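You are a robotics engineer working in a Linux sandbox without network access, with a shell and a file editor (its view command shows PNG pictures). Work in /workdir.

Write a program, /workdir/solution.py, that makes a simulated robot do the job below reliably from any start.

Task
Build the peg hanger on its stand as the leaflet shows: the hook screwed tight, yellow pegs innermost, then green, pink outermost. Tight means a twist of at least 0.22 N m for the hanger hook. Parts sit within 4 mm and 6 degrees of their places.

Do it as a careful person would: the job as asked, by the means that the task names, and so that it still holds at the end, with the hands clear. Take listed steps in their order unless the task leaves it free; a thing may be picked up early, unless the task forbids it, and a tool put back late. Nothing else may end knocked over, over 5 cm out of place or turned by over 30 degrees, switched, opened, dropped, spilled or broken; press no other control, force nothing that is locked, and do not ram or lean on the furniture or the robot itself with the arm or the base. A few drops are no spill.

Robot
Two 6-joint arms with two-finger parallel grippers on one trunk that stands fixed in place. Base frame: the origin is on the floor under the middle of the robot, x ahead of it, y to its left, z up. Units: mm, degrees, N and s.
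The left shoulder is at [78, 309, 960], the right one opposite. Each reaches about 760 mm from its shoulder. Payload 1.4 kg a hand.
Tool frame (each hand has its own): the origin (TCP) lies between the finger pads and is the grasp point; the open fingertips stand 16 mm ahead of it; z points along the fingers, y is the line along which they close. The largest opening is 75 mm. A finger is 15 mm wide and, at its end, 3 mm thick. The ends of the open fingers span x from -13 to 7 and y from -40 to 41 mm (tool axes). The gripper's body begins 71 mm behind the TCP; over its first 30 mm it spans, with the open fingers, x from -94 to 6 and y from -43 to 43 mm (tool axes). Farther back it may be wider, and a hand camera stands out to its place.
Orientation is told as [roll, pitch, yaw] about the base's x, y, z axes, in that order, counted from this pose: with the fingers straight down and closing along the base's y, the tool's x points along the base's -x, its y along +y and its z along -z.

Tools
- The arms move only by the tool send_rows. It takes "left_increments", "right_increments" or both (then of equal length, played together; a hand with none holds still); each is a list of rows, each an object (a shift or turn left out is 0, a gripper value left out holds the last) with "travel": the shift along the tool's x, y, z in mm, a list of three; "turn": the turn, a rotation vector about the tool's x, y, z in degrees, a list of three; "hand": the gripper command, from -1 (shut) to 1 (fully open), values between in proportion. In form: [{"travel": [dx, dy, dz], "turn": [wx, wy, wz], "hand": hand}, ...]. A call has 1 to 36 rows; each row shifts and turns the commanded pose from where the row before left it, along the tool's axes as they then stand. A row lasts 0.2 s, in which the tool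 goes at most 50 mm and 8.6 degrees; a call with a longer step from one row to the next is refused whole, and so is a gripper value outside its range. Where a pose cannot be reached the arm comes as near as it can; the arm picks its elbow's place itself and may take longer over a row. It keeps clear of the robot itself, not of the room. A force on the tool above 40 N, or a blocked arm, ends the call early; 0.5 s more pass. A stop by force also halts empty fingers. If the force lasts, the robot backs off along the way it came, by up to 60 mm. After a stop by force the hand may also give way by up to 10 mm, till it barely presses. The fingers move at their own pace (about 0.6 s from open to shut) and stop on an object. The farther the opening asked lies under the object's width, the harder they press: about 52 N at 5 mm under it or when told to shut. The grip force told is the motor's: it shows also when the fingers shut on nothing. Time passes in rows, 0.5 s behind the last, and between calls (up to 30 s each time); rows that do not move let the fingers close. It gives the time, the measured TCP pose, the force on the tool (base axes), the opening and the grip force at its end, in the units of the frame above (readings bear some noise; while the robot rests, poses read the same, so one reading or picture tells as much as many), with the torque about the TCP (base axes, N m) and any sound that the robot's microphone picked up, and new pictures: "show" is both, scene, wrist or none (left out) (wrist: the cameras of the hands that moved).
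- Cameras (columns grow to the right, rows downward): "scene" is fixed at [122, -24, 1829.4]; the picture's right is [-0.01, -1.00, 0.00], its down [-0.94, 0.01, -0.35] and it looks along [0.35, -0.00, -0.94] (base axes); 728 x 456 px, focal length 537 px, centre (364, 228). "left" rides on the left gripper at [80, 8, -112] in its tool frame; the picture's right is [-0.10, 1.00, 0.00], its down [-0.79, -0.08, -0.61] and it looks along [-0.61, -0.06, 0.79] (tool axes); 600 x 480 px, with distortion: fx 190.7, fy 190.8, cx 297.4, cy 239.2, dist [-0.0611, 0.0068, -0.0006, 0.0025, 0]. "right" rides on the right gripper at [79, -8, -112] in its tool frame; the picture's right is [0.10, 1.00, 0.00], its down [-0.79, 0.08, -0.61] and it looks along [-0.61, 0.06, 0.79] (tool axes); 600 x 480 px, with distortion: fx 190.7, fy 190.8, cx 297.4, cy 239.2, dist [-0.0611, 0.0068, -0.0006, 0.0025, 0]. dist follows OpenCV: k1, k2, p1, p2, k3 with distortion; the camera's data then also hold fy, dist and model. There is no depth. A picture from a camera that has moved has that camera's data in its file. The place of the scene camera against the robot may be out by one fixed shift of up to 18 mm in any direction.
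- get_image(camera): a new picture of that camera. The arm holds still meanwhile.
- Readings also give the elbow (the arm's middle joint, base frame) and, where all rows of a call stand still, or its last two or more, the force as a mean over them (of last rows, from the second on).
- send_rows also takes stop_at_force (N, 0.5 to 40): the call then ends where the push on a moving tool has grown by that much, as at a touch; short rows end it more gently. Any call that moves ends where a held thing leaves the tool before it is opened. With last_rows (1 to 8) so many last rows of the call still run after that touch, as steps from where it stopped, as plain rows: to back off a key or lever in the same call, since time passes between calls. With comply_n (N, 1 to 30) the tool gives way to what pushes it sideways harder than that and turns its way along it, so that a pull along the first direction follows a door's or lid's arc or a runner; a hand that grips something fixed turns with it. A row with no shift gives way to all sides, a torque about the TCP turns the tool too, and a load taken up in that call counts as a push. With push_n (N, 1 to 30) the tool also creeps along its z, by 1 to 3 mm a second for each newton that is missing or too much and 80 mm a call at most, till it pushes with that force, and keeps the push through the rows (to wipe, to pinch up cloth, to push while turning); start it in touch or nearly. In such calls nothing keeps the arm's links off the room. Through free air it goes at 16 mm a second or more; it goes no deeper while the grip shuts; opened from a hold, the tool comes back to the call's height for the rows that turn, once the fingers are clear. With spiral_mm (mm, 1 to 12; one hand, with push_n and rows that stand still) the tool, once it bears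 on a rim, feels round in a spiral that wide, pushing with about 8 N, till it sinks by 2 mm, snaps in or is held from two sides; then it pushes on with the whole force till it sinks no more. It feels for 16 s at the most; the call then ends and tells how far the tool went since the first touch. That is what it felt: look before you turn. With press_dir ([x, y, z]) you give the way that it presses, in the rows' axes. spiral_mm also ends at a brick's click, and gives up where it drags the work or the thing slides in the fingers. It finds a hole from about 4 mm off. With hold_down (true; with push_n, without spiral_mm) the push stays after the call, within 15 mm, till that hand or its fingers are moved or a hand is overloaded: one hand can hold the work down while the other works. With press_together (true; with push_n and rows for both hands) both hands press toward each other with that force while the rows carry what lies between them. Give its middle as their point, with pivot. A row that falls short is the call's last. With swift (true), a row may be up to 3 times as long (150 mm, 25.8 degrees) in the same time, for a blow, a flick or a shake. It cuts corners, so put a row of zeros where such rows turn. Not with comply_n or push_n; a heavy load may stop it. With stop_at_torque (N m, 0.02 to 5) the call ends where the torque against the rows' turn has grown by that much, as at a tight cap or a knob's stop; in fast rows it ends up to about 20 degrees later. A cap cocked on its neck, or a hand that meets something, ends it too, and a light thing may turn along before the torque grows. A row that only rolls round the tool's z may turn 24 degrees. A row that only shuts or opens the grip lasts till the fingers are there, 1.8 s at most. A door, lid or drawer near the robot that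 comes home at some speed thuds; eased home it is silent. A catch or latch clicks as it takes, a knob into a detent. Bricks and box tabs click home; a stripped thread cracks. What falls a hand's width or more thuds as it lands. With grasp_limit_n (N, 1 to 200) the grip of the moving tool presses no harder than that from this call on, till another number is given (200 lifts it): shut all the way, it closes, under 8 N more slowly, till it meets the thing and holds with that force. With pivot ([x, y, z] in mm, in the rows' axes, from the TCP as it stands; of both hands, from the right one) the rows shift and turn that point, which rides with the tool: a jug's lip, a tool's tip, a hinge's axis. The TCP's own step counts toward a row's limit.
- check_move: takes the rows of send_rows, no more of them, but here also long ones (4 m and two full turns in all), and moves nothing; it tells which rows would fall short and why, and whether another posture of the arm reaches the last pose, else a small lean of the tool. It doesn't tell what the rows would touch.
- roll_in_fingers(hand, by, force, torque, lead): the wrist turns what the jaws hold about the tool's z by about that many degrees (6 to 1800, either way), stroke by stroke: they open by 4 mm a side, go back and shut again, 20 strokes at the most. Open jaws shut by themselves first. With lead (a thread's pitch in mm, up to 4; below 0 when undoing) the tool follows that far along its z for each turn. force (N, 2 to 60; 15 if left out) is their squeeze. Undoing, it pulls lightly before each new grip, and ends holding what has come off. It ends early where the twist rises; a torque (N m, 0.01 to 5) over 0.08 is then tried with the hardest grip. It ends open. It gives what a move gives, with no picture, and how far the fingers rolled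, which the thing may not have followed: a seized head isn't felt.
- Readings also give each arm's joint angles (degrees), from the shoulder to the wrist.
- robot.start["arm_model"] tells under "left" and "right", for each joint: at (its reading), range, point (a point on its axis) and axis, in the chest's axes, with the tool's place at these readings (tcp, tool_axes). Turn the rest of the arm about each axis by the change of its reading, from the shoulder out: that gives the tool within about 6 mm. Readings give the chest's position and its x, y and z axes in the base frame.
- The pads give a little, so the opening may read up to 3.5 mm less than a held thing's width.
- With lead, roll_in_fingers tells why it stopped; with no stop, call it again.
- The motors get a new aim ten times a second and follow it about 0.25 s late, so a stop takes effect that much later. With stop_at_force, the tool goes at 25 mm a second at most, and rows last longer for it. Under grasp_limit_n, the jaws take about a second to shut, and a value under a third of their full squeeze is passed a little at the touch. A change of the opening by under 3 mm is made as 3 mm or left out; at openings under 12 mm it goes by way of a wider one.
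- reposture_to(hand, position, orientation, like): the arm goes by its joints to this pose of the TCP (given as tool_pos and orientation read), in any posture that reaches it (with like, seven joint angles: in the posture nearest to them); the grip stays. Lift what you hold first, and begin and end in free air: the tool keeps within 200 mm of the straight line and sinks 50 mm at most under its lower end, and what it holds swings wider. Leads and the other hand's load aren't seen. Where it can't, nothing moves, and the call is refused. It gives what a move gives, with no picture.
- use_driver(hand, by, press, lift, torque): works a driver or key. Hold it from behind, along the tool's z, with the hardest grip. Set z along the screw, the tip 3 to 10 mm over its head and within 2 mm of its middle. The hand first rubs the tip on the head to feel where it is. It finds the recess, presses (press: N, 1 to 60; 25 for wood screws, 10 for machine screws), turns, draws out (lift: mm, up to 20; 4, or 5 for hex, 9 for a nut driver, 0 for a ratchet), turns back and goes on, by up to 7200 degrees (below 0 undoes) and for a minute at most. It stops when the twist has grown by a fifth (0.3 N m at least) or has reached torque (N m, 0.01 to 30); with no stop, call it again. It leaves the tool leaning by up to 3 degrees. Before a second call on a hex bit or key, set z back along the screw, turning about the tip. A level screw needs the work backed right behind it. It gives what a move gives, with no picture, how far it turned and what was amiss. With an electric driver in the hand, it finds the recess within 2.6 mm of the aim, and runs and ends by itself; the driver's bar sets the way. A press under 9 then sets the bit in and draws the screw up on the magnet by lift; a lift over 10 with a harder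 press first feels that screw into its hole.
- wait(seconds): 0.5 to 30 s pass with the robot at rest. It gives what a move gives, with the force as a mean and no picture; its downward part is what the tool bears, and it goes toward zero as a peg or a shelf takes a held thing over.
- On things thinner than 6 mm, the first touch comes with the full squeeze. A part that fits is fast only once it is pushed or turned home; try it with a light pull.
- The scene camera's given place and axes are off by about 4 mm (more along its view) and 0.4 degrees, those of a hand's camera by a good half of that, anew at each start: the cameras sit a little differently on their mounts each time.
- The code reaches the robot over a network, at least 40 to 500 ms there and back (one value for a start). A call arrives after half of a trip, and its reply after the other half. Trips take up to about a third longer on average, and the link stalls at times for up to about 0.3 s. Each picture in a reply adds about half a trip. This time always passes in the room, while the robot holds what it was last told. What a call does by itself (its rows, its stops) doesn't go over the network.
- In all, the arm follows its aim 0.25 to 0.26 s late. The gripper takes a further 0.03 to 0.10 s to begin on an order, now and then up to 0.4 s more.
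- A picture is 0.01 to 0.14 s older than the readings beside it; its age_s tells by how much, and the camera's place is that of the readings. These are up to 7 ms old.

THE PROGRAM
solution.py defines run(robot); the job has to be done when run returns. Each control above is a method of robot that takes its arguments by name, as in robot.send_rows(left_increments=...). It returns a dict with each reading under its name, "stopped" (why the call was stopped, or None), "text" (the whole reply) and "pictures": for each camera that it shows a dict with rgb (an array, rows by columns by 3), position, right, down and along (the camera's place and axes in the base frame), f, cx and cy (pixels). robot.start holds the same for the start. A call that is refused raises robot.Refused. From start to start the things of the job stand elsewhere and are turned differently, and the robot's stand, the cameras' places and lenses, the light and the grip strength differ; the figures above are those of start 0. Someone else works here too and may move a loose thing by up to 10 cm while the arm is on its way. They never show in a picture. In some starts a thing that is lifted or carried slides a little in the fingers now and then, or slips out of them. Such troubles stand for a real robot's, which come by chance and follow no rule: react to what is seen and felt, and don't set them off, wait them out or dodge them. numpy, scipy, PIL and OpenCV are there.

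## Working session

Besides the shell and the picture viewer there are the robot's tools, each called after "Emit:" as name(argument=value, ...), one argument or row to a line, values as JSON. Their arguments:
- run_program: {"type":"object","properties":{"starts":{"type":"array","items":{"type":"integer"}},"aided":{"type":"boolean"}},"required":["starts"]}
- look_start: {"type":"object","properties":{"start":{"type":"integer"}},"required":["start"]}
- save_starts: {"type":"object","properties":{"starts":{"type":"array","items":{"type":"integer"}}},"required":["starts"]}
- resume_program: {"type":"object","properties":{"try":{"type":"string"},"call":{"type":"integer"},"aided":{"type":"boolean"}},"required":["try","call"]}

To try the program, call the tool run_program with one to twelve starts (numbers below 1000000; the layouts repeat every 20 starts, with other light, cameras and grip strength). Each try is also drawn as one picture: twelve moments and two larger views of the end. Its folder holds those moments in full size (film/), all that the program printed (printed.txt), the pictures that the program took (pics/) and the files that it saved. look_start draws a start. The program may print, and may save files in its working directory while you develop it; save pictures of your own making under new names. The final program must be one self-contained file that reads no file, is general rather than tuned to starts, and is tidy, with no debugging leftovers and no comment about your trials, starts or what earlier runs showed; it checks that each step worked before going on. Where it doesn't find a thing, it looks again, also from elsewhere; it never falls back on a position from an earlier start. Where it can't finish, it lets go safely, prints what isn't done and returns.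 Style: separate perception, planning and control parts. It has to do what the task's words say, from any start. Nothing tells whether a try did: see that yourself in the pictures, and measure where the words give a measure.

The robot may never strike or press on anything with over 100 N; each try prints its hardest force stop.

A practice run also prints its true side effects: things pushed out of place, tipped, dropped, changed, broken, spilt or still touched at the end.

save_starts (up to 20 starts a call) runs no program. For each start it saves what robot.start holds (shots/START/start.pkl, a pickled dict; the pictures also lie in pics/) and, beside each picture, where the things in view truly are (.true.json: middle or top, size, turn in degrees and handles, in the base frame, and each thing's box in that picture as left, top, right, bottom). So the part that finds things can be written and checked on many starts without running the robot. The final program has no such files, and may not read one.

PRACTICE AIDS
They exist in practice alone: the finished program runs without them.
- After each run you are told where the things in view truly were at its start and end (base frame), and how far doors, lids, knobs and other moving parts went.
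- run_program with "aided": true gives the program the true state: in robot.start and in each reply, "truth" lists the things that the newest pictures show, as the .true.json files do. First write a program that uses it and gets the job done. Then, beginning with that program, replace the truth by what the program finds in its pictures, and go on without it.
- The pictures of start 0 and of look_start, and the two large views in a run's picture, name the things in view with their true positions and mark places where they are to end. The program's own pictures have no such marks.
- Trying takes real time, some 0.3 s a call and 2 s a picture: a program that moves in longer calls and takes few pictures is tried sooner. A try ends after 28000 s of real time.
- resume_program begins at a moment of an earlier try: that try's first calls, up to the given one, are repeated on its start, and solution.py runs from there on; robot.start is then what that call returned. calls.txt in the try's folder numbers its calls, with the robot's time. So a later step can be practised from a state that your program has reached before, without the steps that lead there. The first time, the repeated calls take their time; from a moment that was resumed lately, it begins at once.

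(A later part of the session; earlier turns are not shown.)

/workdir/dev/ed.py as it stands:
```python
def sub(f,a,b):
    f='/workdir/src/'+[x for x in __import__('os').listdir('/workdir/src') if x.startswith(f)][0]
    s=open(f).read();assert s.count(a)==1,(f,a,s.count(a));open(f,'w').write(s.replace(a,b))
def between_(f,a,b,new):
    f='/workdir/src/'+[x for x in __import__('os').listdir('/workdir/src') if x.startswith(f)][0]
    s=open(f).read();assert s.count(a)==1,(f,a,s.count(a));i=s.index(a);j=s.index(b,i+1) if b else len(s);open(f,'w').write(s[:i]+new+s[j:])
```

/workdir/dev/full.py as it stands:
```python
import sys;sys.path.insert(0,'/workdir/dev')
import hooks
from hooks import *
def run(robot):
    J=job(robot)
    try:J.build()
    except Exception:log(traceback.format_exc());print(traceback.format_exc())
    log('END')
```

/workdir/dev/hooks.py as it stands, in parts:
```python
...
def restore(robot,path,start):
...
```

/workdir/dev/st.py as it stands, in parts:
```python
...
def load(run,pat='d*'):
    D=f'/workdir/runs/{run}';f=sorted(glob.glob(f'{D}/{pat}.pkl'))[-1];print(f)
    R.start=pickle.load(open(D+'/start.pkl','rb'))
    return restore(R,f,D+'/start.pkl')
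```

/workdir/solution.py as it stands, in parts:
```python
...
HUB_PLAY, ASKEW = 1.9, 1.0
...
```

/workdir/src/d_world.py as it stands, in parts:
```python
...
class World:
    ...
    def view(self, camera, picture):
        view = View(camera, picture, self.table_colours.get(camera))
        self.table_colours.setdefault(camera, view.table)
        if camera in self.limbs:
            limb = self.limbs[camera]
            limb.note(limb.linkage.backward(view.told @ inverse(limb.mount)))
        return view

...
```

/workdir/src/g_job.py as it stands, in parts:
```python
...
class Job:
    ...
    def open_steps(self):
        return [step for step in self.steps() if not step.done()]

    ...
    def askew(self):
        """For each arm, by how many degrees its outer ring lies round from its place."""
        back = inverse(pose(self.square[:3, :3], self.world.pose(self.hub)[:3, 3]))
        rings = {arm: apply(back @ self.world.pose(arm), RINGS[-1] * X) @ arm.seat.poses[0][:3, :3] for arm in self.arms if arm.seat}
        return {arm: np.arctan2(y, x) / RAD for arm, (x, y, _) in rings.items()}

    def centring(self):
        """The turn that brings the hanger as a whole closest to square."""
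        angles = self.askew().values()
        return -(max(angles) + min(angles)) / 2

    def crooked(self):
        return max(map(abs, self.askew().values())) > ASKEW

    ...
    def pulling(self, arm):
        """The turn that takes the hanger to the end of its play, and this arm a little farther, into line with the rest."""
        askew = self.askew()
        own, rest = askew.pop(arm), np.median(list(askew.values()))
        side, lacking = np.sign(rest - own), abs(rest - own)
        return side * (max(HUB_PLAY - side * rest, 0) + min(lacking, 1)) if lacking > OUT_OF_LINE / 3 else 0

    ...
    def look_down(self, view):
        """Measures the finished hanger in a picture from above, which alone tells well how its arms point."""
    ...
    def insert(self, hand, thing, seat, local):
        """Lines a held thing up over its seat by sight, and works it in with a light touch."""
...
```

```bash
cd /workdir && cat src/d_world.py
```

```text
# How far a thing may have shifted: by a knock, by a slip in the fingers, or by a turn between the pads.
KNOCK, SLIP, PIVOT = spread(3.5, 4), (3.5, 1, 3.5, 2.5, 9, 2.5), (0.7, 0.3, 0.7, 1, 8, 1)
# A thing that has turned between the pads by more degrees than this is in another grip altogether.
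SWING = 20.0
# How far a thing may be from resting flat: where it was set out, or where it fell.
FLAT, PROPPED = spread(0.5, 0.3), np.array([0.5, 0.5, 12, 10, 10, 0.3])


class Belief:
    """A Kalman filter over the robot's calibration and the poses of all things."""

    def __init__(self):
        self.mean, self.covariance, self.used = np.zeros(300), np.zeros((300, 300)), 0

    def add(self, sigma, mean=0.0):
        block = slice(self.used, self.used + len(sigma))
        self.used, self.mean[block] = block.stop, mean
        self.loosen(block, sigma)
        return block

    def rows(self, block, matrix):
        """A Jacobian that is this matrix on the block and zero elsewhere."""
        jacobian = np.zeros((len(matrix), len(self.mean)))
        jacobian[:, block] = matrix
        return jacobian

    def spread_of(self, jacobian):
        return jacobian @ self.covariance @ jacobian.T

    def loosen(self, block, sigma):
        self.covariance[block, block] += np.diag(np.square(sigma))

    def redefine(self, block, jacobian, sigma):
        """Makes the block's error a function of all errors, plus fresh noise."""
        own, cross = self.spread_of(jacobian), jacobian @ self.covariance
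        self.covariance[block], self.covariance[:, block] = cross, cross.T
        self.covariance[block, block] = own
        self.loosen(block, sigma)

    def update(self, jacobian, surprise, noise):
        cross = self.covariance @ jacobian.T
        gain = cross @ np.linalg.inv(jacobian @ cross + noise)
        self.mean += gain @ surprise
        self.covariance -= gain @ cross.T
        self.covariance = (self.covariance + self.covariance.T) / 2


def told_pose(readings, side):
    rotation = Rotation.from_euler("xyz", readings[side + "_orientation"], degrees=True).as_matrix()
    return pose(rotation @ np.diag([-1.0, 1, -1]), readings[side + "_tool_pos"])


class Limb:
    """Where one arm truly is, given what its motors read.

    The joints' zero errors mainly turn the tool: for a hand that reaches down, a shift makes up for the rest.
    """
    REACHING_DOWN = np.array([0.0, 45, 85, 50, 90, 0])
    PLAY = np.array([0.14, 0.09, 0.06, 0.12, 0.16, 0.12])
    MASSES = np.array([1.2, 1.0, 0.5, 0.8])
    CARRIED_BY = np.triu(np.ones((4, 4)))[[0, 0, 1, 2, 3, 3]]

    def __init__(self, side, start, belief):
        self.side, self.belief = side, belief
        self.linkage = Linkage(start["arm_model"][side], np.array(start["chest position"]))
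        self.mount = inverse(told_pose(start, side)) @ camera_pose(start["pictures"][side])
        self.offsets, self.shift = belief.add([1.5, 1.2, 1.2, 4, 2, 4]), belief.add(np.zeros(3))
        belief.redefine(self.shift, belief.rows(self.offsets, -self.linkage.jacobian(self.REACHING_DOWN)[:3]), [4] * 3)
        self.sag = belief.add([0, 0.05, 0.08, 0.25, 0.5, 0.8], [0, 0.02, 0.06, 0.28, 0.68, 1.5])
        self.footing = belief.add([1.5, 1.5, 1.5, 0.6, 0.8, 0])
        self.mount_error = belief.add(MOUNT_DOUBT)
        self.play = belief.add(self.PLAY)
        self.joints, self.opening = self.linkage.backward(told_pose(start, side)), 75.0
        self.snags = collections.deque(maxlen=8)

    def note(self, joints):
        """Takes new motor angles; the play in the joints is then another."""
        travel = np.abs(joints - self.joints).max()
        if travel > 0.12:
            self.belief.mean[self.play] *= 0.4
            self.belief.redefine(self.play, self.belief.rows(self.play, 0.4 * np.eye(6)), 0.92 * self.PLAY)
            self.belief.loosen(self.offsets, [0.004 * np.sqrt(travel)] * 6)
        self.joints = joints

    def gravity(self, joints):
        """The torque of the arm's own weight about each joint, N m."""
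        tool, points, axes = self.linkage.chain(joints)
        centres = np.array([points[1:3].mean(0), points[2:4].mean(0), points[4], apply(tool, np.array([-35, 0, -90]))])
        moments = np.cross(centres[None] - points[:, None], -0.0098 * Z) @ axes[..., None]
        return (moments[..., 0] * self.MASSES * self.CARRIED_BY).sum(1)

    def shifting(self, joints):
        """The changes of the angles that shift the tool by a millimetre along each axis."""
        return np.linalg.solve(self.linkage.jacobian(self.linkage.within(joints, 2)), np.eye(6, 3))

    def bend(self, joints):
        """By how much the links stand off the motors' angles."""
        mean = self.belief.mean
        return mean[self.offsets] + mean[self.sag] * self.gravity(joints) + self.shifting(joints) @ mean[self.shift]

    def base(self):
        foot = pose(position=self.linkage.base)
        return nudge(foot, self.belief.mean[self.footing]) @ inverse(foot)

    def chain(self, joints):
        tool, points, _ = self.linkage.chain(joints + self.bend(joints))
        base = self.base()
        return base @ tool, apply(base, points)

    def tool(self):
        """The tool's pose now and its Jacobian on the belief."""
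        angles = self.joints + self.bend(self.joints) + self.belief.mean[self.play]
        tool, slopes, rows = self.base() @ self.linkage.forward(angles), self.linkage.jacobian(angles), self.belief.rows
        return tool, (rows(self.offsets, slopes) + rows(self.play, slopes)
                      + rows(self.sag, slopes * self.gravity(self.joints))
                      + rows(self.shift, slopes @ self.shifting(self.joints))
                      + rows(self.footing, carried(tool[:3, 3] - self.linkage.base)))

    def attached(self, place, block):
        """Pose and Jacobian of something fixed to the tool, whose own error is in this block."""
        tool, jacobian = self.tool()
        place = tool @ nudge(place, self.belief.mean[block])
        return place, carried(place[:3, 3] - tool[:3, 3]) @ jacobian + self.belief.rows(block, turned(tool))

    def rough_joints(self, tools):
        """About the motor angles for many tool poses; the elbow is told as straight as it may have to be."""
        tools = inverse(self.base()) @ tools
        elbow = self.linkage.backward(tools)[..., 2]
        tools[..., :3, 3] -= self.belief.mean[self.shift]
        joints = self.linkage.backward(tools) - self.belief.mean[self.offsets]
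        joints[..., 2] = np.minimum(elbow, joints[..., 2] - 0.7 * (elbow - joints[..., 2]))
        return joints

    def joints_for(self, tool):
        """The motor angles that truly put the tool there."""
        angles = joints = self.linkage.backward(inverse(self.base()) @ tool)
        for share in (0.7, 0.8, 1, 1, 1):
            joints = joints + share * (angles - self.bend(joints) - joints)
        return joints

    def bodies(self, joints=None, opening=None):
        tool, points = self.chain(self.joints if joints is None else joints)
        hand = gripper(self.opening if opening is None else opening)
        return [(body, tool @ place) for body, place in hand] + links(points)


@dataclass(eq=False)
class Thing:
    """One real thing; its place is in its holder's tool frame while it is held.  Home: seen to be right in its seat."""
    part: Part
    colour: str
    block: slice
    place: np.ndarray = None
    holder: Limb = None
    seat: "Seat" = None
    home: bool = False
    loose: bool = True

    def __str__(self):
        return f"{self.colour} {self.part.name}"


@dataclass(eq=False)
class Seat:
    """A place for a part on another thing: its poses there, how deep it goes in, its leading point,
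    how far aside it may seem when it is in, and how far it has to be screwed on before it stays."""
    base: Thing
    poses: list
    depth: float
    tip: np.ndarray
    doubt: float = 4.0
    screw: float = 0.0


class World:
    """What is known of the robot and the things on the table."""

    def __init__(self, start):
        self.belief = Belief()
        self.limbs = {side: Limb(side, start, self.belief) for side in ("left", "right")}
        self.scene_error = self.belief.add(spread(11, 0.4))
        self.things, self.table_colours = [], {}

    def new(self, part, colour, loose=True):
        self.things.append(Thing(part, colour, self.belief.add(np.zeros(6)), loose=loose))
        return self.things[-1]

    def known(self, *left_out):
        return [thing for thing in self.things if thing.place is not None and thing not in left_out]

    def locate(self, thing):
        if thing.holder:
            return thing.holder.attached(thing.place, thing.block)
        return nudge(thing.place, self.belief.mean[thing.block]), self.belief.rows(thing.block, np.eye(6))

    def pose(self, thing):
        return self.locate(thing)[0] if thing.holder else nudge(thing.place, self.belief.mean[thing.block])

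    def pinched(self, thing):
        """A thing's pose once the fingers shut on it from above: they set a leaning arm up on its edge."""
        place = self.pose(thing)
        if thing.part is not ARM or thing.holder or abs(place[2, 1]) < 0.75:
            return place
        x, y, middle = unit(place[:3, 0] * (1, 1, 0)), np.sign(place[2, 1]) * Z, -ARM_THICK / 2 * Z
        return pose(np.c_[x, y, np.cross(x, y)], apply(place, middle)) @ at(*-middle)

    def grip(self, thing):
        """A held thing's pose in the tool frame."""
        return nudge(thing.place, self.belief.mean[thing.block])

    def put(self, thing, place, sigma, like=None, holder=None):
        """Sets a thing's pose, as uncertain as the given (pose, Jacobian) that it hangs on, and sigma more."""
        jacobian = np.zeros((6, len(self.belief.mean)))
        if like:
            jacobian = carried(place[:3, 3] - like[0][:3, 3]) @ like[1]
        if holder:
            tool, of_tool = holder.tool()
            jacobian = turned(tool).T @ (jacobian - carried(place[:3, 3] - tool[:3, 3]) @ of_tool)
            place = inverse(tool) @ place
        thing.place, thing.holder, thing.seat, thing.home, self.belief.mean[thing.block] = place, holder, None, False, 0
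        self.belief.redefine(thing.block, jacobian, sigma)

    def held_by(self, limb):
        return next((thing for thing in self.things if thing.holder is limb), None)

    def view(self, camera, picture):
        view = View(camera, picture, self.table_colours.get(camera))
        self.table_colours.setdefault(camera, view.table)
        if camera in self.limbs:
            limb = self.limbs[camera]
            limb.note(limb.linkage.backward(view.told @ inverse(limb.mount)))
        return view

    def camera(self, view):
        if view.camera in self.limbs:
            limb = self.limbs[view.camera]
            return limb.attached(limb.mount, limb.mount_error)
        return nudge(view.told, self.belief.mean[self.scene_error]), self.belief.rows(self.scene_error, np.eye(6))

    def calibrate(self, view):
        """Takes in where a hand's camera sees its own fingertips."""
        limb = self.limbs[view.camera]
        twist, slopes = sight_fingers(view, limb.mount, limb.opening), carried(-limb.mount[:3, 3])[:3]
        if twist is not None:
            surprise = slopes @ (twist - self.belief.mean[limb.mount_error])
            self.belief.update(self.belief.rows(limb.mount_error, slopes), surprise, 0.7 ** 2 * np.eye(3))

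    def matcher(self, view, thing):
        view.pose = self.camera(view)[0]
        screens = [(other.part.body, self.pose(other), -0.15) for other in self.known(thing)]
        for side, limb in self.limbs.items():
            bodies = limb.bodies()
            screens += [(*body, 1.5) for body in bodies[:3]] if side == view.camera else [(*body, 6) for body in bodies]
        alike = [(other.part.body, self.pose(other), 2) for other in self.known(thing) if other.colour == thing.colour]
        return Matcher(view, thing.part, thing.colour, screens, alike)

    def relation(self, view, thing):
        """A thing's pose, and the Jacobian of its twist as the camera would see it."""
        (place, of_thing), (camera, of_camera) = self.locate(thing), self.camera(view)
        return place, of_thing - carried(place[:3, 3] - camera[:3, 3]) @ of_camera

    @staticmethod
    def mishap(thing, place, sigma):
        """The covariance of a shift of a thing at rest or, along the tool's axes, of a held one between the pads."""
        if not thing.holder:
            return np.diag(np.square(sigma))
        pads = thing.holder.tool()[0] @ PADS
        root = carried(place[:3, 3] - pads[:3, 3]) @ turned(pads) * sigma
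        return root @ root.T

    def dangling(self, matcher, thing, fit):
        """The fit of a held thing, or a better one in which its weight has swung it far round between the pads."""
        pads, before = thing.holder.tool()[0] @ PADS, self.pose(thing)
        for angle in (-30, 30, -48, 48, -66, 66):
            place = pads @ pose(rot(angle * Y)) @ inverse(pads) @ before
            rival = matcher.fit(place, self.mishap(thing, place, SLIP) + np.diag(spread(0.7, 0.7) ** 2))
            if rival and norm(between(before, rival.pose)[3:]) > SWING:
                fit = matcher.fuller(fit, rival, 15)
        return fit

    def measure(self, view, thing, shift=None):
        """Updates the belief by the thing's look in a picture.  True: seen; False: not there; None: no telling.

        With a shift that it may have had, the thing is sought that far; else it counts only where it was expected.
        """
        place, jacobian = self.relation(view, thing)
        expected, matcher = self.belief.spread_of(jacobian), self.matcher(view, thing)
        if not view.shows(apply(place, thing.part.body.core)).any():
            return None
        fit = first = matcher.fit(place, 2 * expected + np.diag(spread(0.5, 0.5) ** 2))
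        for reach, doubtful in ((0.3, 0.75), (1, 0.68), (1, 0.6), (4, GOOD_FIT)) if shift is not None else ():
            if fit and fit.quality < doubtful:
                rival = matcher.fit(place, 2 * expected + reach * self.mishap(thing, place, shift))
                fit = matcher.better(fit, rival, 0.02 + 0.03 * reach)
        if shift is SLIP and thing.part is ARM and first and first.quality < 0.68:
            fit = self.dangling(matcher, thing, fit)
        if shift is not None and fit and not (thing.holder or thing.seat):
            fit = matcher.unmistaken(fit)
        TRACE(view, thing, fit, place, expected)
        if fit is None or fit.quality < (0.8 if thing.holder else 0.9 if matcher.pale and fit.evidence > 150 else 1) * GOOD_FIT:
            missing = fit and fit.seen > 0.45 and (fit.quality < 0.35 or not thing.seat)
            return False if missing and shift is not None else None
        return self.absorb(view, thing, fit, shift)

    def absorb(self, view, thing, fit, shift=KNOCK):
        """Takes in a fit; one far off what was expected means that the thing, or else the hand, has shifted."""
        place, jacobian = self.relation(view, thing)
        moved = between(place, fit.pose)
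        surprise = moved + fit.pull
        if surprise @ np.linalg.solve(self.belief.spread_of(jacobian) + fit.covariance, surprise) > (18 if shift is None else 25):
            if shift is None or thing.home and fit.evidence < 60:
                return None
            if norm(moved[3:]) > (SWING if thing.holder else 90):
                self.put(thing, fit.pose, spread(3, 5), self.locate(thing), thing.holder)
                return self.absorb(view, thing, fit)
            if thing.holder:
                axes = turned(thing.holder.tool()[0])
                self.belief.covariance[thing.block, thing.block] += axes.T @ self.mishap(thing, place, shift) @ axes
            elif thing.loose:
                self.jostle(thing, spread(norm(moved[:3]) + 0.5, norm(moved[3:]) + 0.5))
                if thing.seat and thing.seat.base.seat:
                    self.jostle(thing.seat.base, spread(0.3, 2))
            if view.camera in self.limbs and not (thing.holder or view.placed):
                self.belief.loosen(self.limbs[view.camera].play, 3 * Limb.PLAY)
        self.belief.update(jacobian, surprise, fit.covariance)
        view.placed |= not thing.holder
        return True

    def discover(self, view, things, rests, slack=FLAT, support=None):
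        """Hunts a picture for things of one kind that have no known place, on the table or on top of another thing."""
        missing, area = [thing for thing in things if thing.place is None], TABLE_AREA
        if not missing:
            return
        if support:
            corners = apply(self.pose(support), support.part.body.corners)
            area = np.array([corners.min(0), corners.max(0)])[:, :2]
            rests = [shifted(rest, (corners[:, 2].max() - TABLE) * Z) for rest in rests]
        part, colour = missing[0].part, missing[0].colour
        claimed = [(other.part.body, self.pose(other), 8 if other.part is LEAFLET else 4) for other in self.known()
                   if other.colour == colour or other.part is LEAFLET]
        for fit in self.matcher(view, missing[0]).hunt(rests, 0.7 * slack, claimed, area, 6 + 3 * len(missing)):
            place = laid(rests, fit.pose, view.pose[:3, 3])
            shown = fit.quality > GOOD_FIT + 0.05 and fit.seen > (0.25 if part is LEAFLET else 0.5)
            if missing and shown and self.vacant(part, place):
                thing = missing.pop(0)
                self.put(thing, place, RESTING * spread(30, 30) + slack)
                self.absorb(view, thing, fit)

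    def square_up(self, view, stand):
        """Finds how the stand's tenon is turned, which only a close picture tells."""
        (place, jacobian), matcher = self.locate(stand), Matcher(view, TENON, stand.colour, [])
        view.pose, jacobian[5] = self.camera(view)[0], 0
        place = max((place @ at(yaw=yaw) for yaw in range(-45, 45, 2)), key=matcher.contrast)
        self.put(stand, place, (0, 0, 0, 0, 0, 4), (place, jacobian))

    def misfit(self, thing, seat):
        """How far the thing is from its place at the seat's mouth, and the Jacobian of that."""
        (place, of_thing), (base, of_base) = self.locate(thing), self.locate(seat.base)
        point, home = (apply(frame, seat.tip + seat.depth * Z) for frame in (place, base @ seat.poses[0]))
        return point - home, (carried(point - place[:3, 3]) @ of_thing - carried(home - base[:3, 3]) @ of_base)[:3]

    def judge(self, thing):
        """Notes whether a thing sits in its seat, straight and all the way down."""
        miss = self.misfit(thing, thing.seat)[0]
        tilt = lean(inverse(self.pose(thing.seat.base)) @ self.pose(thing))
        thing.home = norm(miss[:2]) < thing.seat.doubt and miss[2] < 4.5 and tilt < 8
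        LOG("JUDGE", thing, miss, tilt, thing.home)
        if thing.home:
            self.tie(thing, thing.seat, 1.2)

    def tie(self, thing, seat, lift):
        """Takes in that a thing is in this seat, if perhaps so far up in it: each of the two then tells of the other."""
        miss, jacobian = self.misfit(thing, seat)
        self.belief.update(jacobian, -miss, np.diag([0.6, 0.6, lift]) ** 2)

    def align(self, thing, place, sigma):
        """Takes in that a thing is turned about as in this pose."""
        now, jacobian = self.locate(thing)
        self.belief.update(jacobian[5:], [yaw_of(place @ inverse(now))], sigma ** 2)

    def occupant(self, seat):
        return next((thing for thing in self.things if thing.seat is seat), None)

    def filled(self, seat):
        return any(thing.seat is seat and thing.home for thing in self.things)

    def stack(self, thing):
        """A thing and all that sits on it."""
        return [thing] + [rider for other in self.things if other.seat and other.seat.base is thing for rider in self.stack(other)]

    def forget(self, thing):
        for rider in self.stack(thing):
            rider.place = rider.seat = rider.holder = None

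    def expect(self, view, things, seat, in_sight=0.4):
        """Looks whether one of these things whose place is unknown is in this seat, if so much of it would show."""
        thing = next((thing for thing in things if thing.place is None), None)
        if thing is None or seat.base.place is None or self.occupant(seat):
            return
        for local in seat.poses[::3]:
            self.put(thing, self.pose(seat.base) @ local, (1.2, 1.2, 0.6, 1.5, 1.5, 3), self.locate(seat.base))
            if self.matcher(view, thing).features(self.pose(thing)).seen > in_sight and self.measure(view, thing):
                thing.seat = seat
                return self.judge(thing)
            self.forget(thing)

    def read_holes(self, view, seats, pegs):
        """Looks which of the pegs, listed by colour, is in each of these seats."""
        for seat in (seat for seat in seats if seat.base.place is not None):
            view.pose = self.camera(view)[0]
            head = view.cells(apply(self.pose(seat.base) @ seat.poses[0], PEG.body.core * (1, 1, 0)))
            colour = max(PEG_COLOURS, key=lambda name: view.colours[name][head].mean())
            if view.colours[colour][head].mean() > 0.4:
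                self.expect(view, pegs[colour], seat, 0)

    def jostle(self, thing, sigma, pivot=np.zeros(3)):
        """Notes that a thing may have shifted, with all that sits on it, about this point of it."""
        pivot = apply(self.pose(thing), pivot)
        slopes = sum(self.belief.rows(rider.block, carried(self.pose(rider)[:3, 3] - pivot).T) for rider in self.stack(thing))
        self.belief.covariance += slopes.T @ np.diag(np.square(sigma)) @ slopes

    def swing(self, thing, angle):
        """Notes that a thing was turned about its upright axis, with all that sits on it."""
        centre = self.pose(thing)[:3, 3]
        for rider in self.stack(thing):
            self.belief.mean[rider.block] += between(self.pose(rider), swung(self.pose(rider), centre, angle))
        self.jostle(thing, (0, 0, 0, 0, 0, 0.4 * angle))

    def vacant(self, part, place):
        core = apply(place, part.body.core)
        return all((other.part.body.distance(apply(inverse(self.pose(other)), core)) < 0).mean() < 0.2
                   for other in self.known())


def nearest_rest(rests, place):
    return max(rests, key=lambda rest: rest[2, :3] @ place[2, :3])


def laid(rests, place, eye):
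    """The nearest way of resting on the table, slid along the line of sight."""
    rest, ray = nearest_rest(rests, place), place[:3, 3] - eye
    spot = place[:3, 3] + ray * (TABLE + rest[2, 3] - place[2, 3]) / ray[2]
    return pose(rot(yaw_of(place @ inverse(rest)) * Z) @ rest[:3, :3], spot)


def TRACE(*arguments):
    pass
```

```bash
cd /workdir && cat src/f_control.py; diff src_058/g_job.py src/g_job.py; ls runs/060_start230 | head -80 | tr '\n' ' '; ls runs | tail -5
```

```text
# ======================================================================================
# Control
# ======================================================================================

class Setback(Exception):
    """A step did not work; the job looks again and tries anew."""


class Resistance(Setback):
    """A turn has met with the torque at which it was to stop."""


class Ruin(Setback):
    """Something has gone wrong that the job cannot mend."""


class Hand:
    """Drives one soft arm.  Its joints stick, so fine moves carry a small tremor that dies away."""
    STIFFNESS = np.array([80, 80, 80, 10, 10, 10]) * RAD
    FRICTION = np.array([0.25, 0.2, 0.25, 0.42, 0.55, 0.38])
    FRICTION_PER_LOAD = np.array([0, 0.09, 0.06, 0.25, 0.2, 0])
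    TREMOR_SIGNS = np.array([1, 1, -1, -1, -1, 1])

    def __init__(self, robot, world, side):
        self.robot, self.world, self.side = robot, world, side
        self.limb = world.limbs[side]
        self.linkage = self.limb.linkage
        self.aim, self.target = told_pose(robot.start, side), self.limb.joints
        self.reply, self.refuge, self.misses, self.adrift = robot.start, None, np.zeros((0, 6)), True

    def take(self, reply):
        """Notes the readings.  A stop is a setback, unless the arm was only held up when it had arrived."""
        self.reply = reply
        NOTE(self, reply)
        for side, limb in self.world.limbs.items():
            limb.note(limb.linkage.backward(told_pose(reply, side)))
            limb.opening = reply[side + "_gripper_width"]
        if reply["stopped"]:
            self.aim, self.adrift = told_pose(reply, self.side), True
            if "blocked" not in reply["stopped"] or np.abs(self.limb.joints - self.target).max() > 1.5:
                self.target = self.limb.joints
                raise (Resistance if "torque grew" in reply["stopped"] else Setback)(reply["stopped"])
        if "out of reach" in reply["text"]:
            self.anchor()
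            raise Setback("the arm fell short")

    def anchor(self):
        """Makes the robot's commanded pose known: the rows only add to it, and a stop sets it adrift.

        Close to its own body the robot may refuse this; it is then done before the next sweep.
        """
        self.aim, self.target, self.adrift = told_pose(self.reply, self.side), self.limb.joints, False
        try:
            self.take(self.robot.reposture_to(hand=self.side, position=self.reply[self.side + "_tool_pos"],
                                              orientation=self.reply[self.side + "_orientation"],
                                              like=self.reply[self.side + "_joint angles"]))
        except self.robot.Refused:
            self.adrift = True

    def send(self, path, opening=None, **options):
        """Commands these joint angles, one after the other."""
        rows = []
        for joints in path:
            limits = self.linkage.limits
            goal = self.linkage.forward(np.clip(joints, limits[:, 0] + (1, 1, -3, 1, 1, 1), limits[:, 1] - 1))
            goal = shifted(goal, self.trim(goal[:3, 3]))
            start, twist = self.aim, between(self.aim, goal)
            count = int(max(norm(twist[:3]) / 48, norm(twist[3:]) / 8.3)) + 1
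            for share in np.arange(1, count + 1) / count:
                ahead = nudge(start, share * twist)
                step = between(np.eye(4), inverse(self.aim) @ ahead)
                rows.append({"travel": step[:3].tolist(), "turn": step[3:].tolist()})
                self.aim = ahead
        if opening is not None:
            rows[0]["hand"] = 2 * opening / FULL_OPENING - 1
        for first in range(0, len(rows), 36):
            self.take(self.robot.send_rows(**{self.side + "_increments": rows[first:first + 36]}, **options))
            if self.reply["stopped"]:
                break

    def trembling(self, path, calming=10, strength=1.6):
        """The path with a tremor on it, which fades while the arm stays at its end."""
        sizes = np.r_[np.full(len(path), strength), np.linspace(strength, 0.55, calming), 0]
        path = list(path) + [path[-1]] * (calming + 1)
        tremor = self.TREMOR_SIGNS * (self.FRICTION + self.FRICTION_PER_LOAD * np.abs(self.limb.gravity(self.target)))
        return [joints + tremor * size * (-1) ** row for row, (joints, size) in enumerate(zip(path, sizes))]

    def tool(self):
        return self.limb.tool()[0]

    def sweep(self, waypoints, opening=None):
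        """A quick move through free air that ends slowly."""
        if self.adrift:
            self.anchor()
        path = spaced(self.linkage, [self.target] + waypoints, 30, 7)
        quick, slow = path[:-1], spaced(self.linkage, ([self.target] + path)[-2:], 6, 2)
        self.target = waypoints[-1]
        self.send(quick + self.trembling(slow, 7), opening)
        miss = self.correct()
        if norm(miss[:3]) > 15 or norm(miss[3:]) > 3:
            self.misses, self.adrift = self.misses[1:], True
            raise Setback("the arm did not get there")

    def correct(self):
        """At rest in free air: gives the twist that is missing to the target, and allows for it from now on."""
        tool = self.linkage.forward(self.limb.joints)
        miss, trim = between(tool, self.linkage.forward(self.target)), self.trim(tool[:3, 3])
        LOG("  miss", self.side, miss, trim, self.target)
        self.misses = np.vstack([np.r_[tool[:3, 3], np.clip(miss[:3] + trim, -8, 8)], self.misses])
        return miss

    def trim(self, position):
        """The shift of the command that makes up for the misses noted lately near this position."""
        weights = 0.75 ** np.arange(len(self.misses)) * np.exp(-0.5 * (norm(self.misses[:, :3] - position) / 70) ** 2)
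        return weights @ self.misses[:, 3:] / (weights.sum() + 0.9)

    def line(self, goal, step, wobble):
        start = self.limb.chain(self.target)[0]
        twist = between(start, goal)
        count = int(1.3 * max(norm(twist[:3]), 2 * norm(twist[3:])) / step) + 1
        tools = [shifted(nudge(start, twist * np.sin(row / count * np.pi / 2)), wobble * np.sqrt(row / count) * rot(50 * row * Z) @ X)
                 for row in range(1, count)]
        return [self.limb.joints_for(tool) for tool in tools + [goal]]

    def glide(self, goal, step=4.0, force=0.0, calming=10, wobble=0.0, **options):
        """A straight move that ends slowly; it may spiral round its line and may end pressing down with a force."""
        path = self.line(goal, step, wobble)
        if self.linkage.room(path[-1]) < min(-1, self.linkage.room(self.target) - 1):
            raise Setback("the arm does not reach that far")
        self.target = path[-1]
        self.send(self.trembling(path + [self.pressing(self.target, force)] * bool(force), calming), **options)

    def turn(self, centre, angle, force, stop_at_torque=None):
        """Swings the tool round an upright axis while it presses down; with no torque to stop at, it trembles."""
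        start, count = self.limb.chain(self.target)[0], int(abs(angle) / 3) + 1
        path = [self.limb.joints_for(swung(start, centre, angle * (row + 1) / count)) for row in range(count)]
        self.target, path = path[-1], [self.pressing(joints, force) for joints in path]
        if stop_at_torque:
            self.send(path, stop_at_torque=stop_at_torque)
        else:
            self.send(self.trembling(path, 7))

    def pressing(self, joints, force):
        """The command, a little past these angles, at which the tool bears down with this force."""
        return joints - self.linkage.jacobian(joints)[2] * force / RAD / 1000 / self.STIFFNESS

    def settle(self, goal, across, upright, point=None, tries=3):
        """Brings the tool, or a point that it carries, to rest at the goal in free air."""
        point = goal[:3, 3] if point is None else point
        for _ in range(tries):
            self.glide(goal, 8)
            miss = carried(point - goal[:3, 3]) @ self.correct()
            if norm(miss[:2]) < across and abs(miss[2]) < upright:
                return

    def withdraw(self):
        """Goes straight back to where the hand was last in free air."""
        self.glide(self.limb.chain(self.linkage.within(self.refuge, 1))[0], 7, calming=3)
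        self.refuge = None

    def relax(self):
        """Takes all load off the arm where it stands."""
        self.target = self.limb.joints
        self.send(self.trembling([self.target], 4, 0.9))

    def fingers(self, opening, **options):
        self.send([self.target] * 5, opening, **options)

    def grasp(self, width):
        """Shuts the fingers and tells whether they hold something so wide."""
        self.fingers(0)
        LOG("shut", self.limb.opening, width)
        return -4 < self.limb.opening - width < 2.5

    def view(self):
        return self.world.view(self.side, self.robot.get_image(camera=self.side)["pictures"][self.side])


def LOG(*arguments):
    pass


def NOTE(*arguments):
    pass
16,17c16,18
< # How far the hub can turn either way on its tenon, and how far an arm may point amiss: at its outer peg, a degree is 2.6 mm.
< HUB_PLAY, ASKEW = 1.9, 1.0
---
> # How far the hub can turn either way on its tenon, how far an outer peg may lie round from its place (a degree is 2.6 mm),
> # and by how much the arms may differ in that.
> HUB_PLAY, ASKEW, OUT_OF_LINE = 1.9, 0.9, 1.4
271,272c272,280
<         """By how many degrees each arm points amiss."""
<         return {arm: yaw_of(inverse(self.square @ arm.seat.poses[0]) @ self.world.pose(arm)) for arm in self.arms if arm.seat}
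---
>         """For each arm, by how many degrees its outer ring lies round from its place."""
>         back = inverse(pose(self.square[:3, :3], self.world.pose(self.hub)[:3, 3]))
>         rings = {arm: apply(back @ self.world.pose(arm), RINGS[-1] * X) @ arm.seat.poses[0][:3, :3] for arm in self.arms if arm.seat}
>         return {arm: np.arctan2(y, x) / RAD for arm, (x, y, _) in rings.items()}
> 
>     def centring(self):
>         """The turn that brings the hanger as a whole closest to square."""
>         angles = self.askew().values()
>         return -(max(angles) + min(angles)) / 2
275,279c283
<         """The arms to set right: those that are out of line with the rest, or else all of a hanger that is turned."""
<         askew = self.askew()
<         middle = np.median(list(askew.values()))
<         odd = [arm for arm in askew if abs(askew[arm] - middle) > ASKEW]
<         return odd or [arm for arm in askew if max(map(abs, askew.values())) > ASKEW]
---
>         return max(map(abs, self.askew().values())) > ASKEW
282,284c286,291
<         """Takes hold of the outer peg of a crooked arm where it hangs, to straighten the hanger with it."""
<         LOG("TRUE UP", list(self.askew().values()))
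<         carry = self.planner.handle([self.world.occupant(ring) for ring in self.outer_rings if ring.base in self.crooked()])
---
>         """Takes hold of an outer peg where it hangs, to straighten the hanger; if an arm is out of line, of its peg."""
>         askew = self.askew()
>         angles = list(askew.values())
>         odd = max(askew, key=lambda arm: abs(askew[arm] - np.median(angles))) if np.ptp(angles) > OUT_OF_LINE else None
>         LOG("TRUE UP", np.array(angles), odd and self.arms.index(odd))
>         carry = self.planner.handle([self.world.occupant(ring) for ring in self.outer_rings if odd in (None, ring.base)])
287,288c294,295
<         ring = carry.thing.seat
<         with noting_snags(carry, self.world.pose(carry.thing)):
---
>         hand, peg, ring = self.hands[carry.limb.side], carry.thing, carry.thing.seat
>         with noting_snags(carry, self.world.pose(peg)):
290c297,299
<             self.straighten(self.hands[carry.limb.side], carry.thing, ring)
---
>             if odd:
>                 self.steer(hand, peg, ring, lambda: self.pulling(odd))
>             self.steer(hand, peg, ring, self.centring)
293,312c302,317
<     def straighten(self, hand, peg, ring):
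<         """With a peg in its ring for a handle, turns the hanger to the middle of its play on the stand.
< 
<         With an outer peg it does so by sight, and first pulls a crooked arm into line against the end of that play.
<         """
<         world, arm, outer = self.world, ring.base, ring in self.outer_rings
<         for attempt in range(10 if outer else 1):
<             world.jostle(self.hub, (0, 0, 0, 0, 0, 2))
<             world.jostle(arm, (0, 0, 0, 0, 0, 0.7), TONGUE * X)
<             LOG("tie", world.misfit(peg, ring)[0])
<             world.tie(peg, ring, 3)
<             if outer:
<                 self.check_grip(hand, peg, ring, PIVOT)
<             askew = self.askew()
<             own, rest = askew.pop(arm), np.median(list(askew.values()))
<             angle, side = -(own + rest) / 2, np.sign(rest - own)
<             if outer and attempt < 5 and abs(rest - own) > 0.7 * ASKEW:
<                 angle = side * max(HUB_PLAY, side * rest) - own
<             LOG("askew", own, rest, angle, between(hand.tool(), hand.limb.chain(hand.target)[0])[:3])
<             if abs(angle) < (0.3 if outer else 0.6) * ASKEW:
---
>     def pulling(self, arm):
>         """The turn that takes the hanger to the end of its play, and this arm a little farther, into line with the rest."""
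>         askew = self.askew()
>         own, rest = askew.pop(arm), np.median(list(askew.values()))
>         side, lacking = np.sign(rest - own), abs(rest - own)
>         return side * (max(HUB_PLAY - side * rest, 0) + min(lacking, 1)) if lacking > OUT_OF_LINE / 3 else 0
> 
>     def steer(self, hand, peg, ring, wanted):
>         """Looks and swings the hanger by the turn that is then wanted, until hardly any is."""
>         for _ in range(6):
>             self.check_grip(hand, peg, ring, PIVOT)
>             self.look_down(self.scene())
>             LOG("tie", self.world.misfit(peg, ring)[0], np.array(list(self.askew().values())))
>             self.world.tie(peg, ring, 3)
>             LOG("askew", self.arms.index(ring.base), np.array(list(self.askew().values())), wanted(), between(hand.tool(), hand.limb.chain(hand.target)[0])[:3])
>             if abs(wanted()) < ASKEW / 4:
314,317c319,333
<             spot, centre = world.pose(peg), world.pose(self.hub)[:3, 3]
<             before, shift = hand.tool(), between(spot, swung(spot, centre, np.clip(angle, -4, 4)))[:3]
<             hand.glide(shifted(hand.limb.chain(hand.target)[0], shift), 2, calming=6)
<             world.swing(self.hub, angle * np.clip(between(before, hand.tool())[:3] @ shift / (shift @ shift), 0, 1))
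---
>             self.swing(hand, peg, wanted())
> 
>     def centre(self, hand, peg, ring):
>         """Leaves the hanger in the middle of its play, where the next touch turns it rather than twists an arm."""
>         self.world.jostle(self.hub, (0, 0, 0, 0, 0, 2))
>         self.world.tie(peg, ring, 3)
>         if abs(self.centring()) > ASKEW / 2:
>             self.swing(hand, peg, np.clip(self.centring(), *both(HUB_PLAY)))
> 
>     def swing(self, hand, peg, angle):
>         """Turns the hanger on its stand, with a peg in its ring for a handle."""
>         spot, centre = self.world.pose(peg), self.world.pose(self.hub)[:3, 3]
>         before, shift = hand.tool(), between(spot, swung(spot, centre, angle))[:3]
>         hand.glide(shifted(hand.limb.chain(hand.target)[0], shift), 2, calming=6)
>         self.world.swing(self.hub, angle * np.clip(between(before, hand.tool())[:3] @ shift / (shift @ shift), 0, 1))
403a420,422
>         if self.tight:
>             self.look_down(self.overview())
>             LOG("ABOVE", np.array(list(self.askew().values())), np.array([yaw_of(world.pose(arm)) for arm in self.arms]).round())
447a467,478
>     def look_down(self, view):
>         """Measures the finished hanger in a picture from above, which alone tells well how its arms point."""
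>         world = self.world
>         world.jostle(self.hub, (0.1, 0.1, 0.1, 0.5, 0.5, 2))
>         for arm in self.arms:
>             world.jostle(arm, (0.2, 0.2, 0, 0, 0, 1.7), TONGUE * X)
>         for thing in (self.rack, *self.hanger()):
>             if thing.part is PEG:
>                 world.jostle(thing, (1, 1, 0, 0, 0, 0))
>                 world.tie(thing, thing.seat, 1.2)
>             world.measure(view, thing)
> 
564c595
<                 self.straighten(hand, thing, seat)
---
>                 self.centre(hand, thing, seat)
calls.txt d0000_find_the_parts_1.pkl d0023_put_the_hub_on_the_stand_1.pkl d0050_put_the_arms_into_the_hub_1.pkl d0072_put_the_arms_into_the_hub_2.pkl d0096_put_the_arms_into_the_hub_3.pkl d0113_put_the_arms_into_the_hub_4.pkl d0140_put_the_arms_into_the_hub_5.pkl d0158_put_the_arms_into_the_hub_6.pkl d0188_check_the_arms_1.pkl d0198_put_the_hook_on_the_hub_1.pkl d0224_screw_the_hook_tight_1.pkl d0410_hang_the_yellow_pegs_1.pkl d0441_hang_the_yellow_pegs_2.pkl d0470_hang_the_yellow_pegs_3.pkl d0495_hang_the_yellow_pegs_4.pkl d0521_hang_the_green_pegs_1.pkl d0551_hang_the_green_pegs_2.pkl d0579_hang_the_green_pegs_3.pkl d0613_hang_the_green_pegs_4.pkl d0642_hang_the_pink_pegs_1.pkl d0690_hang_the_pink_pegs_2.pkl d0734_hang_the_pink_pegs_3.pkl d0776_hang_the_pink_pegs_4.pkl d0824_check_the_hanger_1.pkl d0834_set_the_hanger_square_1.pkl d0864_check_the_hanger_2.pkl d0874_set_the_hanger_square_2.pkl d0888_check_the_hanger_3.pkl d0900_set_the_hanger_square_3.pkl d0919_check_the_hanger_4.pkl film film.png log.txt pics printed.txt solution.py start.pkl v001.pkl v002.pkl v003.pkl v004.pkl v005.pkl v006.pkl v007.pkl v008.pkl v009.pkl v010.pkl v011.pkl v012.pkl v013.pkl v014.pkl v015.pkl v016.pkl v017.pkl v018.pkl v019.pkl v020.pkl v021.pkl v022.pkl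 v023.pkl v024.pkl v025.pkl v026.pkl v027.pkl v028.pkl v029.pkl v030.pkl v031.pkl v032.pkl v033.pkl v034.pkl v035.pkl v036.pkl v037.pkl v038.pkl v039.pkl v040.pkl v041.pkl v042.pkl 061_start250
061_start259
061_start48213
061_start702354
061_start915880
```

```bash
cd /workdir && cat > /tmp/t5.py <<'EOF'
import sys,os;sys.path.insert(0,'/workdir/dev')
os.chdir('/tmp')
import hooks
from hooks import *
import time
R0='/workdir/runs/060_start230/'
class R:
    Refused=Exception
    start=pickle.load(open(R0+'start.pkl','rb'))
J=restore(R,R0+'d0919_check_the_hanger_4.pkl',R0+'start.pkl')
print(J.askew(),J.centring(),J.crooked(),[J.pulling(a) for a in J.arms])
v=J.world.view('scene',R.start['pictures']['scene'])
t=time.time();J.look_down(v);print(time.time()-t)
print(list(J.askew().values()))
print([s.name for s in J.open_steps()])
EOF
python3 /tmp/t5.py 2>&1 | cut -c1-300 | tail -8; tail -3 /tmp/log.txt; cat src/b_parts.py | sed -n 1,139p
```

```text
       [ 0. ,  0. ,  1. , 85.5],
       [ 0. ,  0. ,  0. ,  1. ]])], depth=12.900000000000006, tip=array([0., 0., 0.]), doubt=4.0, screw=0.0), home=np.True_, loose=True), poses=[array([[ 1. ,  0. ,  0. , 88. ],
       [ 0. ,  1. ,  0. ,  0. ],
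       [ 0. ,  0. ,  1. , 37.3],
       [ 0. ,  0. ,  0. ,  1. ]])], depth=19.6, tip=array([-70.5,   0. , -29.2]), doubt=4.0, screw=0.0), home=np.True_, loose=True): np.float64(-0.2706995095027595)} -0.19302384383029364 False [np.float64(-2.6293004904972404), np.float64(-2.193624248981872), np.float64(2.408253105495217), np.float64
0.9658052921295166
[np.float64(0.8979327169151633), np.float64(0.2942932266871071), np.float64(-0.5054319933869732), np.float64(-0.27040098881282276)]
['check the hanger']


# ======================================================================================
# Shapes of the things and of the robot
# ======================================================================================

TABLE = 740.0
TABLE_AREA = np.array([[320.0, -560.0], [900.0, 560.0]])
POST_TOP, TENON_TOP = 85.5, 98.4
HUB_TOP, STUD_TOP = 27.7, 51.5
SOCKET = 17.5
ARM_THICK, TONGUE, TONGUE_END = 9.6, -70.5, -29.2
RINGS = (-20.0, 20.0, 60.0)
RAIL_TOP, RACK_TOP = 26.8, 90.0
PEG_HEAD, PEG_HANDLES, PEG_LENGTH = 13.2, 39.5, 92.0
HOOK_EYE, HOOK_HOME, THREAD_PITCH = 52.5, HUB_TOP + ARM_THICK, 2.5
RACK_HOLES = [(x, y) for x in (-50, 0, 50) for y in (-69, -23, 23, 69)]
PEG_COLOURS = ("yellow", "green", "pink")


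@dataclass(eq=False)
class Part:
    """A kind of thing: its shape, over how many degrees its heading may differ when it stands right,
    how it may rest (the right way first), the other poses in which it looks much the same, and those
    in which only a small piece of it lies elsewhere."""
    name: str
    body: Body
    headings: float
    rests: list = field(default_factory=lambda: [np.eye(4)])
    lookalikes: list = ()
    twins: list = ()

    def stances(self, rest, step):
        """The ways in which it may be turned while it rests so."""
        span = self.headings if rest[2, :3] @ self.rests[0][2, :3] > 0.95 else 360
        return [at(yaw=yaw) @ rest for yaw in np.arange(-span / 2, span / 2, step)]


def lying(body, *downs):
    """The poses in which a body lies on the table with about these of its directions downward."""
    planes = ConvexHull(body.corners).equations
    centre = body.core.mean(0)
    feet = centre - (planes[:, :3] @ centre + planes[:, 3])[:, None] * planes[:, :3]
    stable = planes[(feet @ planes[:, :3].T + planes[:, 3]).max(1) < 0.3]
    faces = [stable[(stable[:, :3] @ down).argmax()] for down in downs]
    return [pose(Rotation.align_vectors(-Z, face[:3])[0].as_matrix(), -face[3] * Z) for face in faces]


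TENON = Part("tenon", Body([box(both(7.85), both(7.85), (POST_TOP - 0.5, TENON_TOP))], 1.5).sample(), 90)


def stand_part():
    return Part("stand", Body([Cylinder(49.6, 0, 11.2), Cylinder(16.2, 11, POST_TOP), *TENON.body.solids]).sample(), 90)


def hub_part():
    sockets = [box((SOCKET - 4.15, SOCKET + 4.15), both(6.25), (4, HUB_TOP + 1), at(yaw=yaw))
               for yaw in range(0, 360, 90)]
    body = Body([box(both(26), both(26), (0, HUB_TOP), holes=sockets), Cylinder(4.7, HUB_TOP - 1, STUD_TOP)]).sample()
    return Part("hub", body, 90, lying(body, -Z, X, X + 1.2 * Z))


def arm_part():
    flat = (-ARM_THICK, 0)
    rings = [Cylinder(14.9, *flat, at(x), [Cylinder(9.25, -ARM_THICK - 0.1, 0.1, at(x))]) for x in RINGS]
    necks = [box((x + 11, x + 29), both(6.95), flat) for x in RINGS[:2]]
    bar = box((-75, RINGS[0] - 10), both(9.85), flat)
    tongue = box((TONGUE - 3.9, TONGUE + 3.9), both(5.9), (TONGUE_END, -1))
    body = Body(rings + necks + [bar, tongue]).sample()
    rests = lying(body, -Z, Y, -Y, Y - 0.45 * Z, -Y - 0.45 * Z, Z, -X)
    return Part("arm", body, 360, rests, [at(yaw=180), at(2 * RINGS[1], yaw=180)], [pose(rot(180 * X), -ARM_THICK * Z)])


def hook_part():
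    upright = pose(rot(90 * X), (0, 0, HOOK_EYE))
    mouth = Solid([(x, y, z + HOOK_EYE) for x, z in ((0, 0), (-40, -8), (-40, -40), (0, -40)) for y in both(3.85)])
    eye = Cylinder(22, *both(3.75), upright, [Cylinder(15, *both(3.85), upright), mouth])
    body = Body([Cylinder(26, 0, 4.8), Cylinder(14.2, 4, 20), Cylinder(4.3, 19, 33), eye]).sample()
    return Part("hook", body, 360, lying(body, -Z, Y + 0.3 * Z, 0.3 * Z - Y, X, -X), [at(yaw=180)])


def peg_part():
    profile = ((7.3, -PEG_HANDLES), (5.4, -PEG_HANDLES), (2.2, -62), (-0.1, -66), (-0.1, -68), (5.5, -68))
    handles = [Solid([(x, side * y, z) for x in both(4) for y, z in profile]) for side in (-1, 1)]
    jaws = Solid([(x, y, z) for x in both(4) for half, z in ((5.5, -67.9), (5.5, -80), (2.8, -PEG_LENGTH)) for y in both(half)])
    knob = [Cylinder(11.1, -PEG_HEAD, 0), Cylinder(8.9, -21, -PEG_HEAD + 1), cone((8.8, -20.9), (1.9, -28))]
    body = Body([*knob, Cylinder(1.9, -52, -22), *handles, jaws]).sample()
    return Part("peg", body, 360, lying(body, X, X + Y, Y, Y - X))


def rack_part():
    legs = [box(both(75), (95.4, 104.6), (0, RACK_TOP), at(yaw=yaw)) for yaw in (0, 180)]
    return Part("rack", Body([box(both(75), both(104.6), (RACK_TOP - 8, RACK_TOP))] + legs, 4).sample(), 180)


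def rails_part():
    rails = [box((x - 4.8, x + 4.8), both(100), (0, RAIL_TOP)) for x in (-46, 40)]
    ties = [box((-46, 40), (y - 4, y + 4), (0, 8)) for y in both(96)]
    return Part("rails", Body(rails + ties).sample(), 360)


def leaflet_part():
    return Part("leaflet", Body([box((0, 298), both(210.5), (-2, 0))], 5).sample(), 100, [pose(rot(-56.5 * Y), (0, 0, 3))])


STAND, HUB, ARM, HOOK, PEG = stand_part(), hub_part(), arm_part(), hook_part(), peg_part()
RACK, RAILS, LEAFLET = rack_part(), rails_part(), leaflet_part()

FINGER_TIP = ((6, 16, 3), (-7, 16, 3), (-17, 4, 5), (-35, -18, 9), (5.5, -18, 10), (5.5, 0, 7))
FINGER_ROOT = ((-35, -18, 9), (5.5, -18, 10), (5.5, -62, 25), (-55, -33, 10), (-55, -62, 25))
FINGER_HEEL = ((-55, -33, 10), (-95, -47, 6), (-95, -62, 12), (-55, -62, 25))
# The lines that bound a fingertip as its own hand's camera sees it.
FINGER_OUTLINE = np.array([[(-8.4, 0.7, 16), (-18.8, 0.7, 4)], [(-18.8, 0.7, 4), (-32.6, 0.7, -18)], [(6, 2.4, 16), (5.5, 5.8, 0)]])


def finger(side):
    """One finger with its pad in the plane y = 0; each corner is x, z and the thickness there."""
    return Body([Solid([(x, side * y, z) for x, z, thick in piece for y in (0, thick)])
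                 for piece in (FINGER_TIP, FINGER_ROOT, FINGER_HEEL)])


# Where the pads bear on what they hold.
PADS = at(z=10)
FINGERS = {side: finger(side) for side in (-1, 1)}
PALM = Body([box((-94, 6), both(43), (-101, -66)), Cylinder(32, -205, -100, at(-44))])
CAMERA_POD = Body([box((74, 102), both(21), (-136, -106)), box((-20, 80), both(12), (-130, -112))])
UPPER_ARM = Body([Cylinder(48, -30, 300)])
WRIST = Body([Cylinder(48, -45, 85)])
TRUNK = Body([box((-100, 150), both(460), (835, 897)), *(Cylinder(60, 890, 1030, at(60, y)) for y in both(305))])


def gripper(opening):
    """The bodies of a gripper, each with its pose in the tool frame."""
    return [(body, at(y=side * opening / 2)) for side, body in FINGERS.items()] + [(PALM, at()), (CAMERA_POD, at())]


def links(points):
    """The bodies of an arm's links, given the points on its joints' axes."""
    return [(body, facing(points[i + 1] - points[i], points[i])) for i, body in ((1, UPPER_ARM), (2, UPPER_ARM), (3, WRIST))]
```

```bash
cd /workdir && python3 - <<'EOF'
import sys;sys.path.insert(0,'dev')
from ed import *
sub('g_','return max(map(abs, self.askew().values())) > ASKEW','return any(abs(angle) > ASKEW for angle in self.askew().values())')
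EOF
cp dev/full.py solution.py
```

```text
(no output)
```

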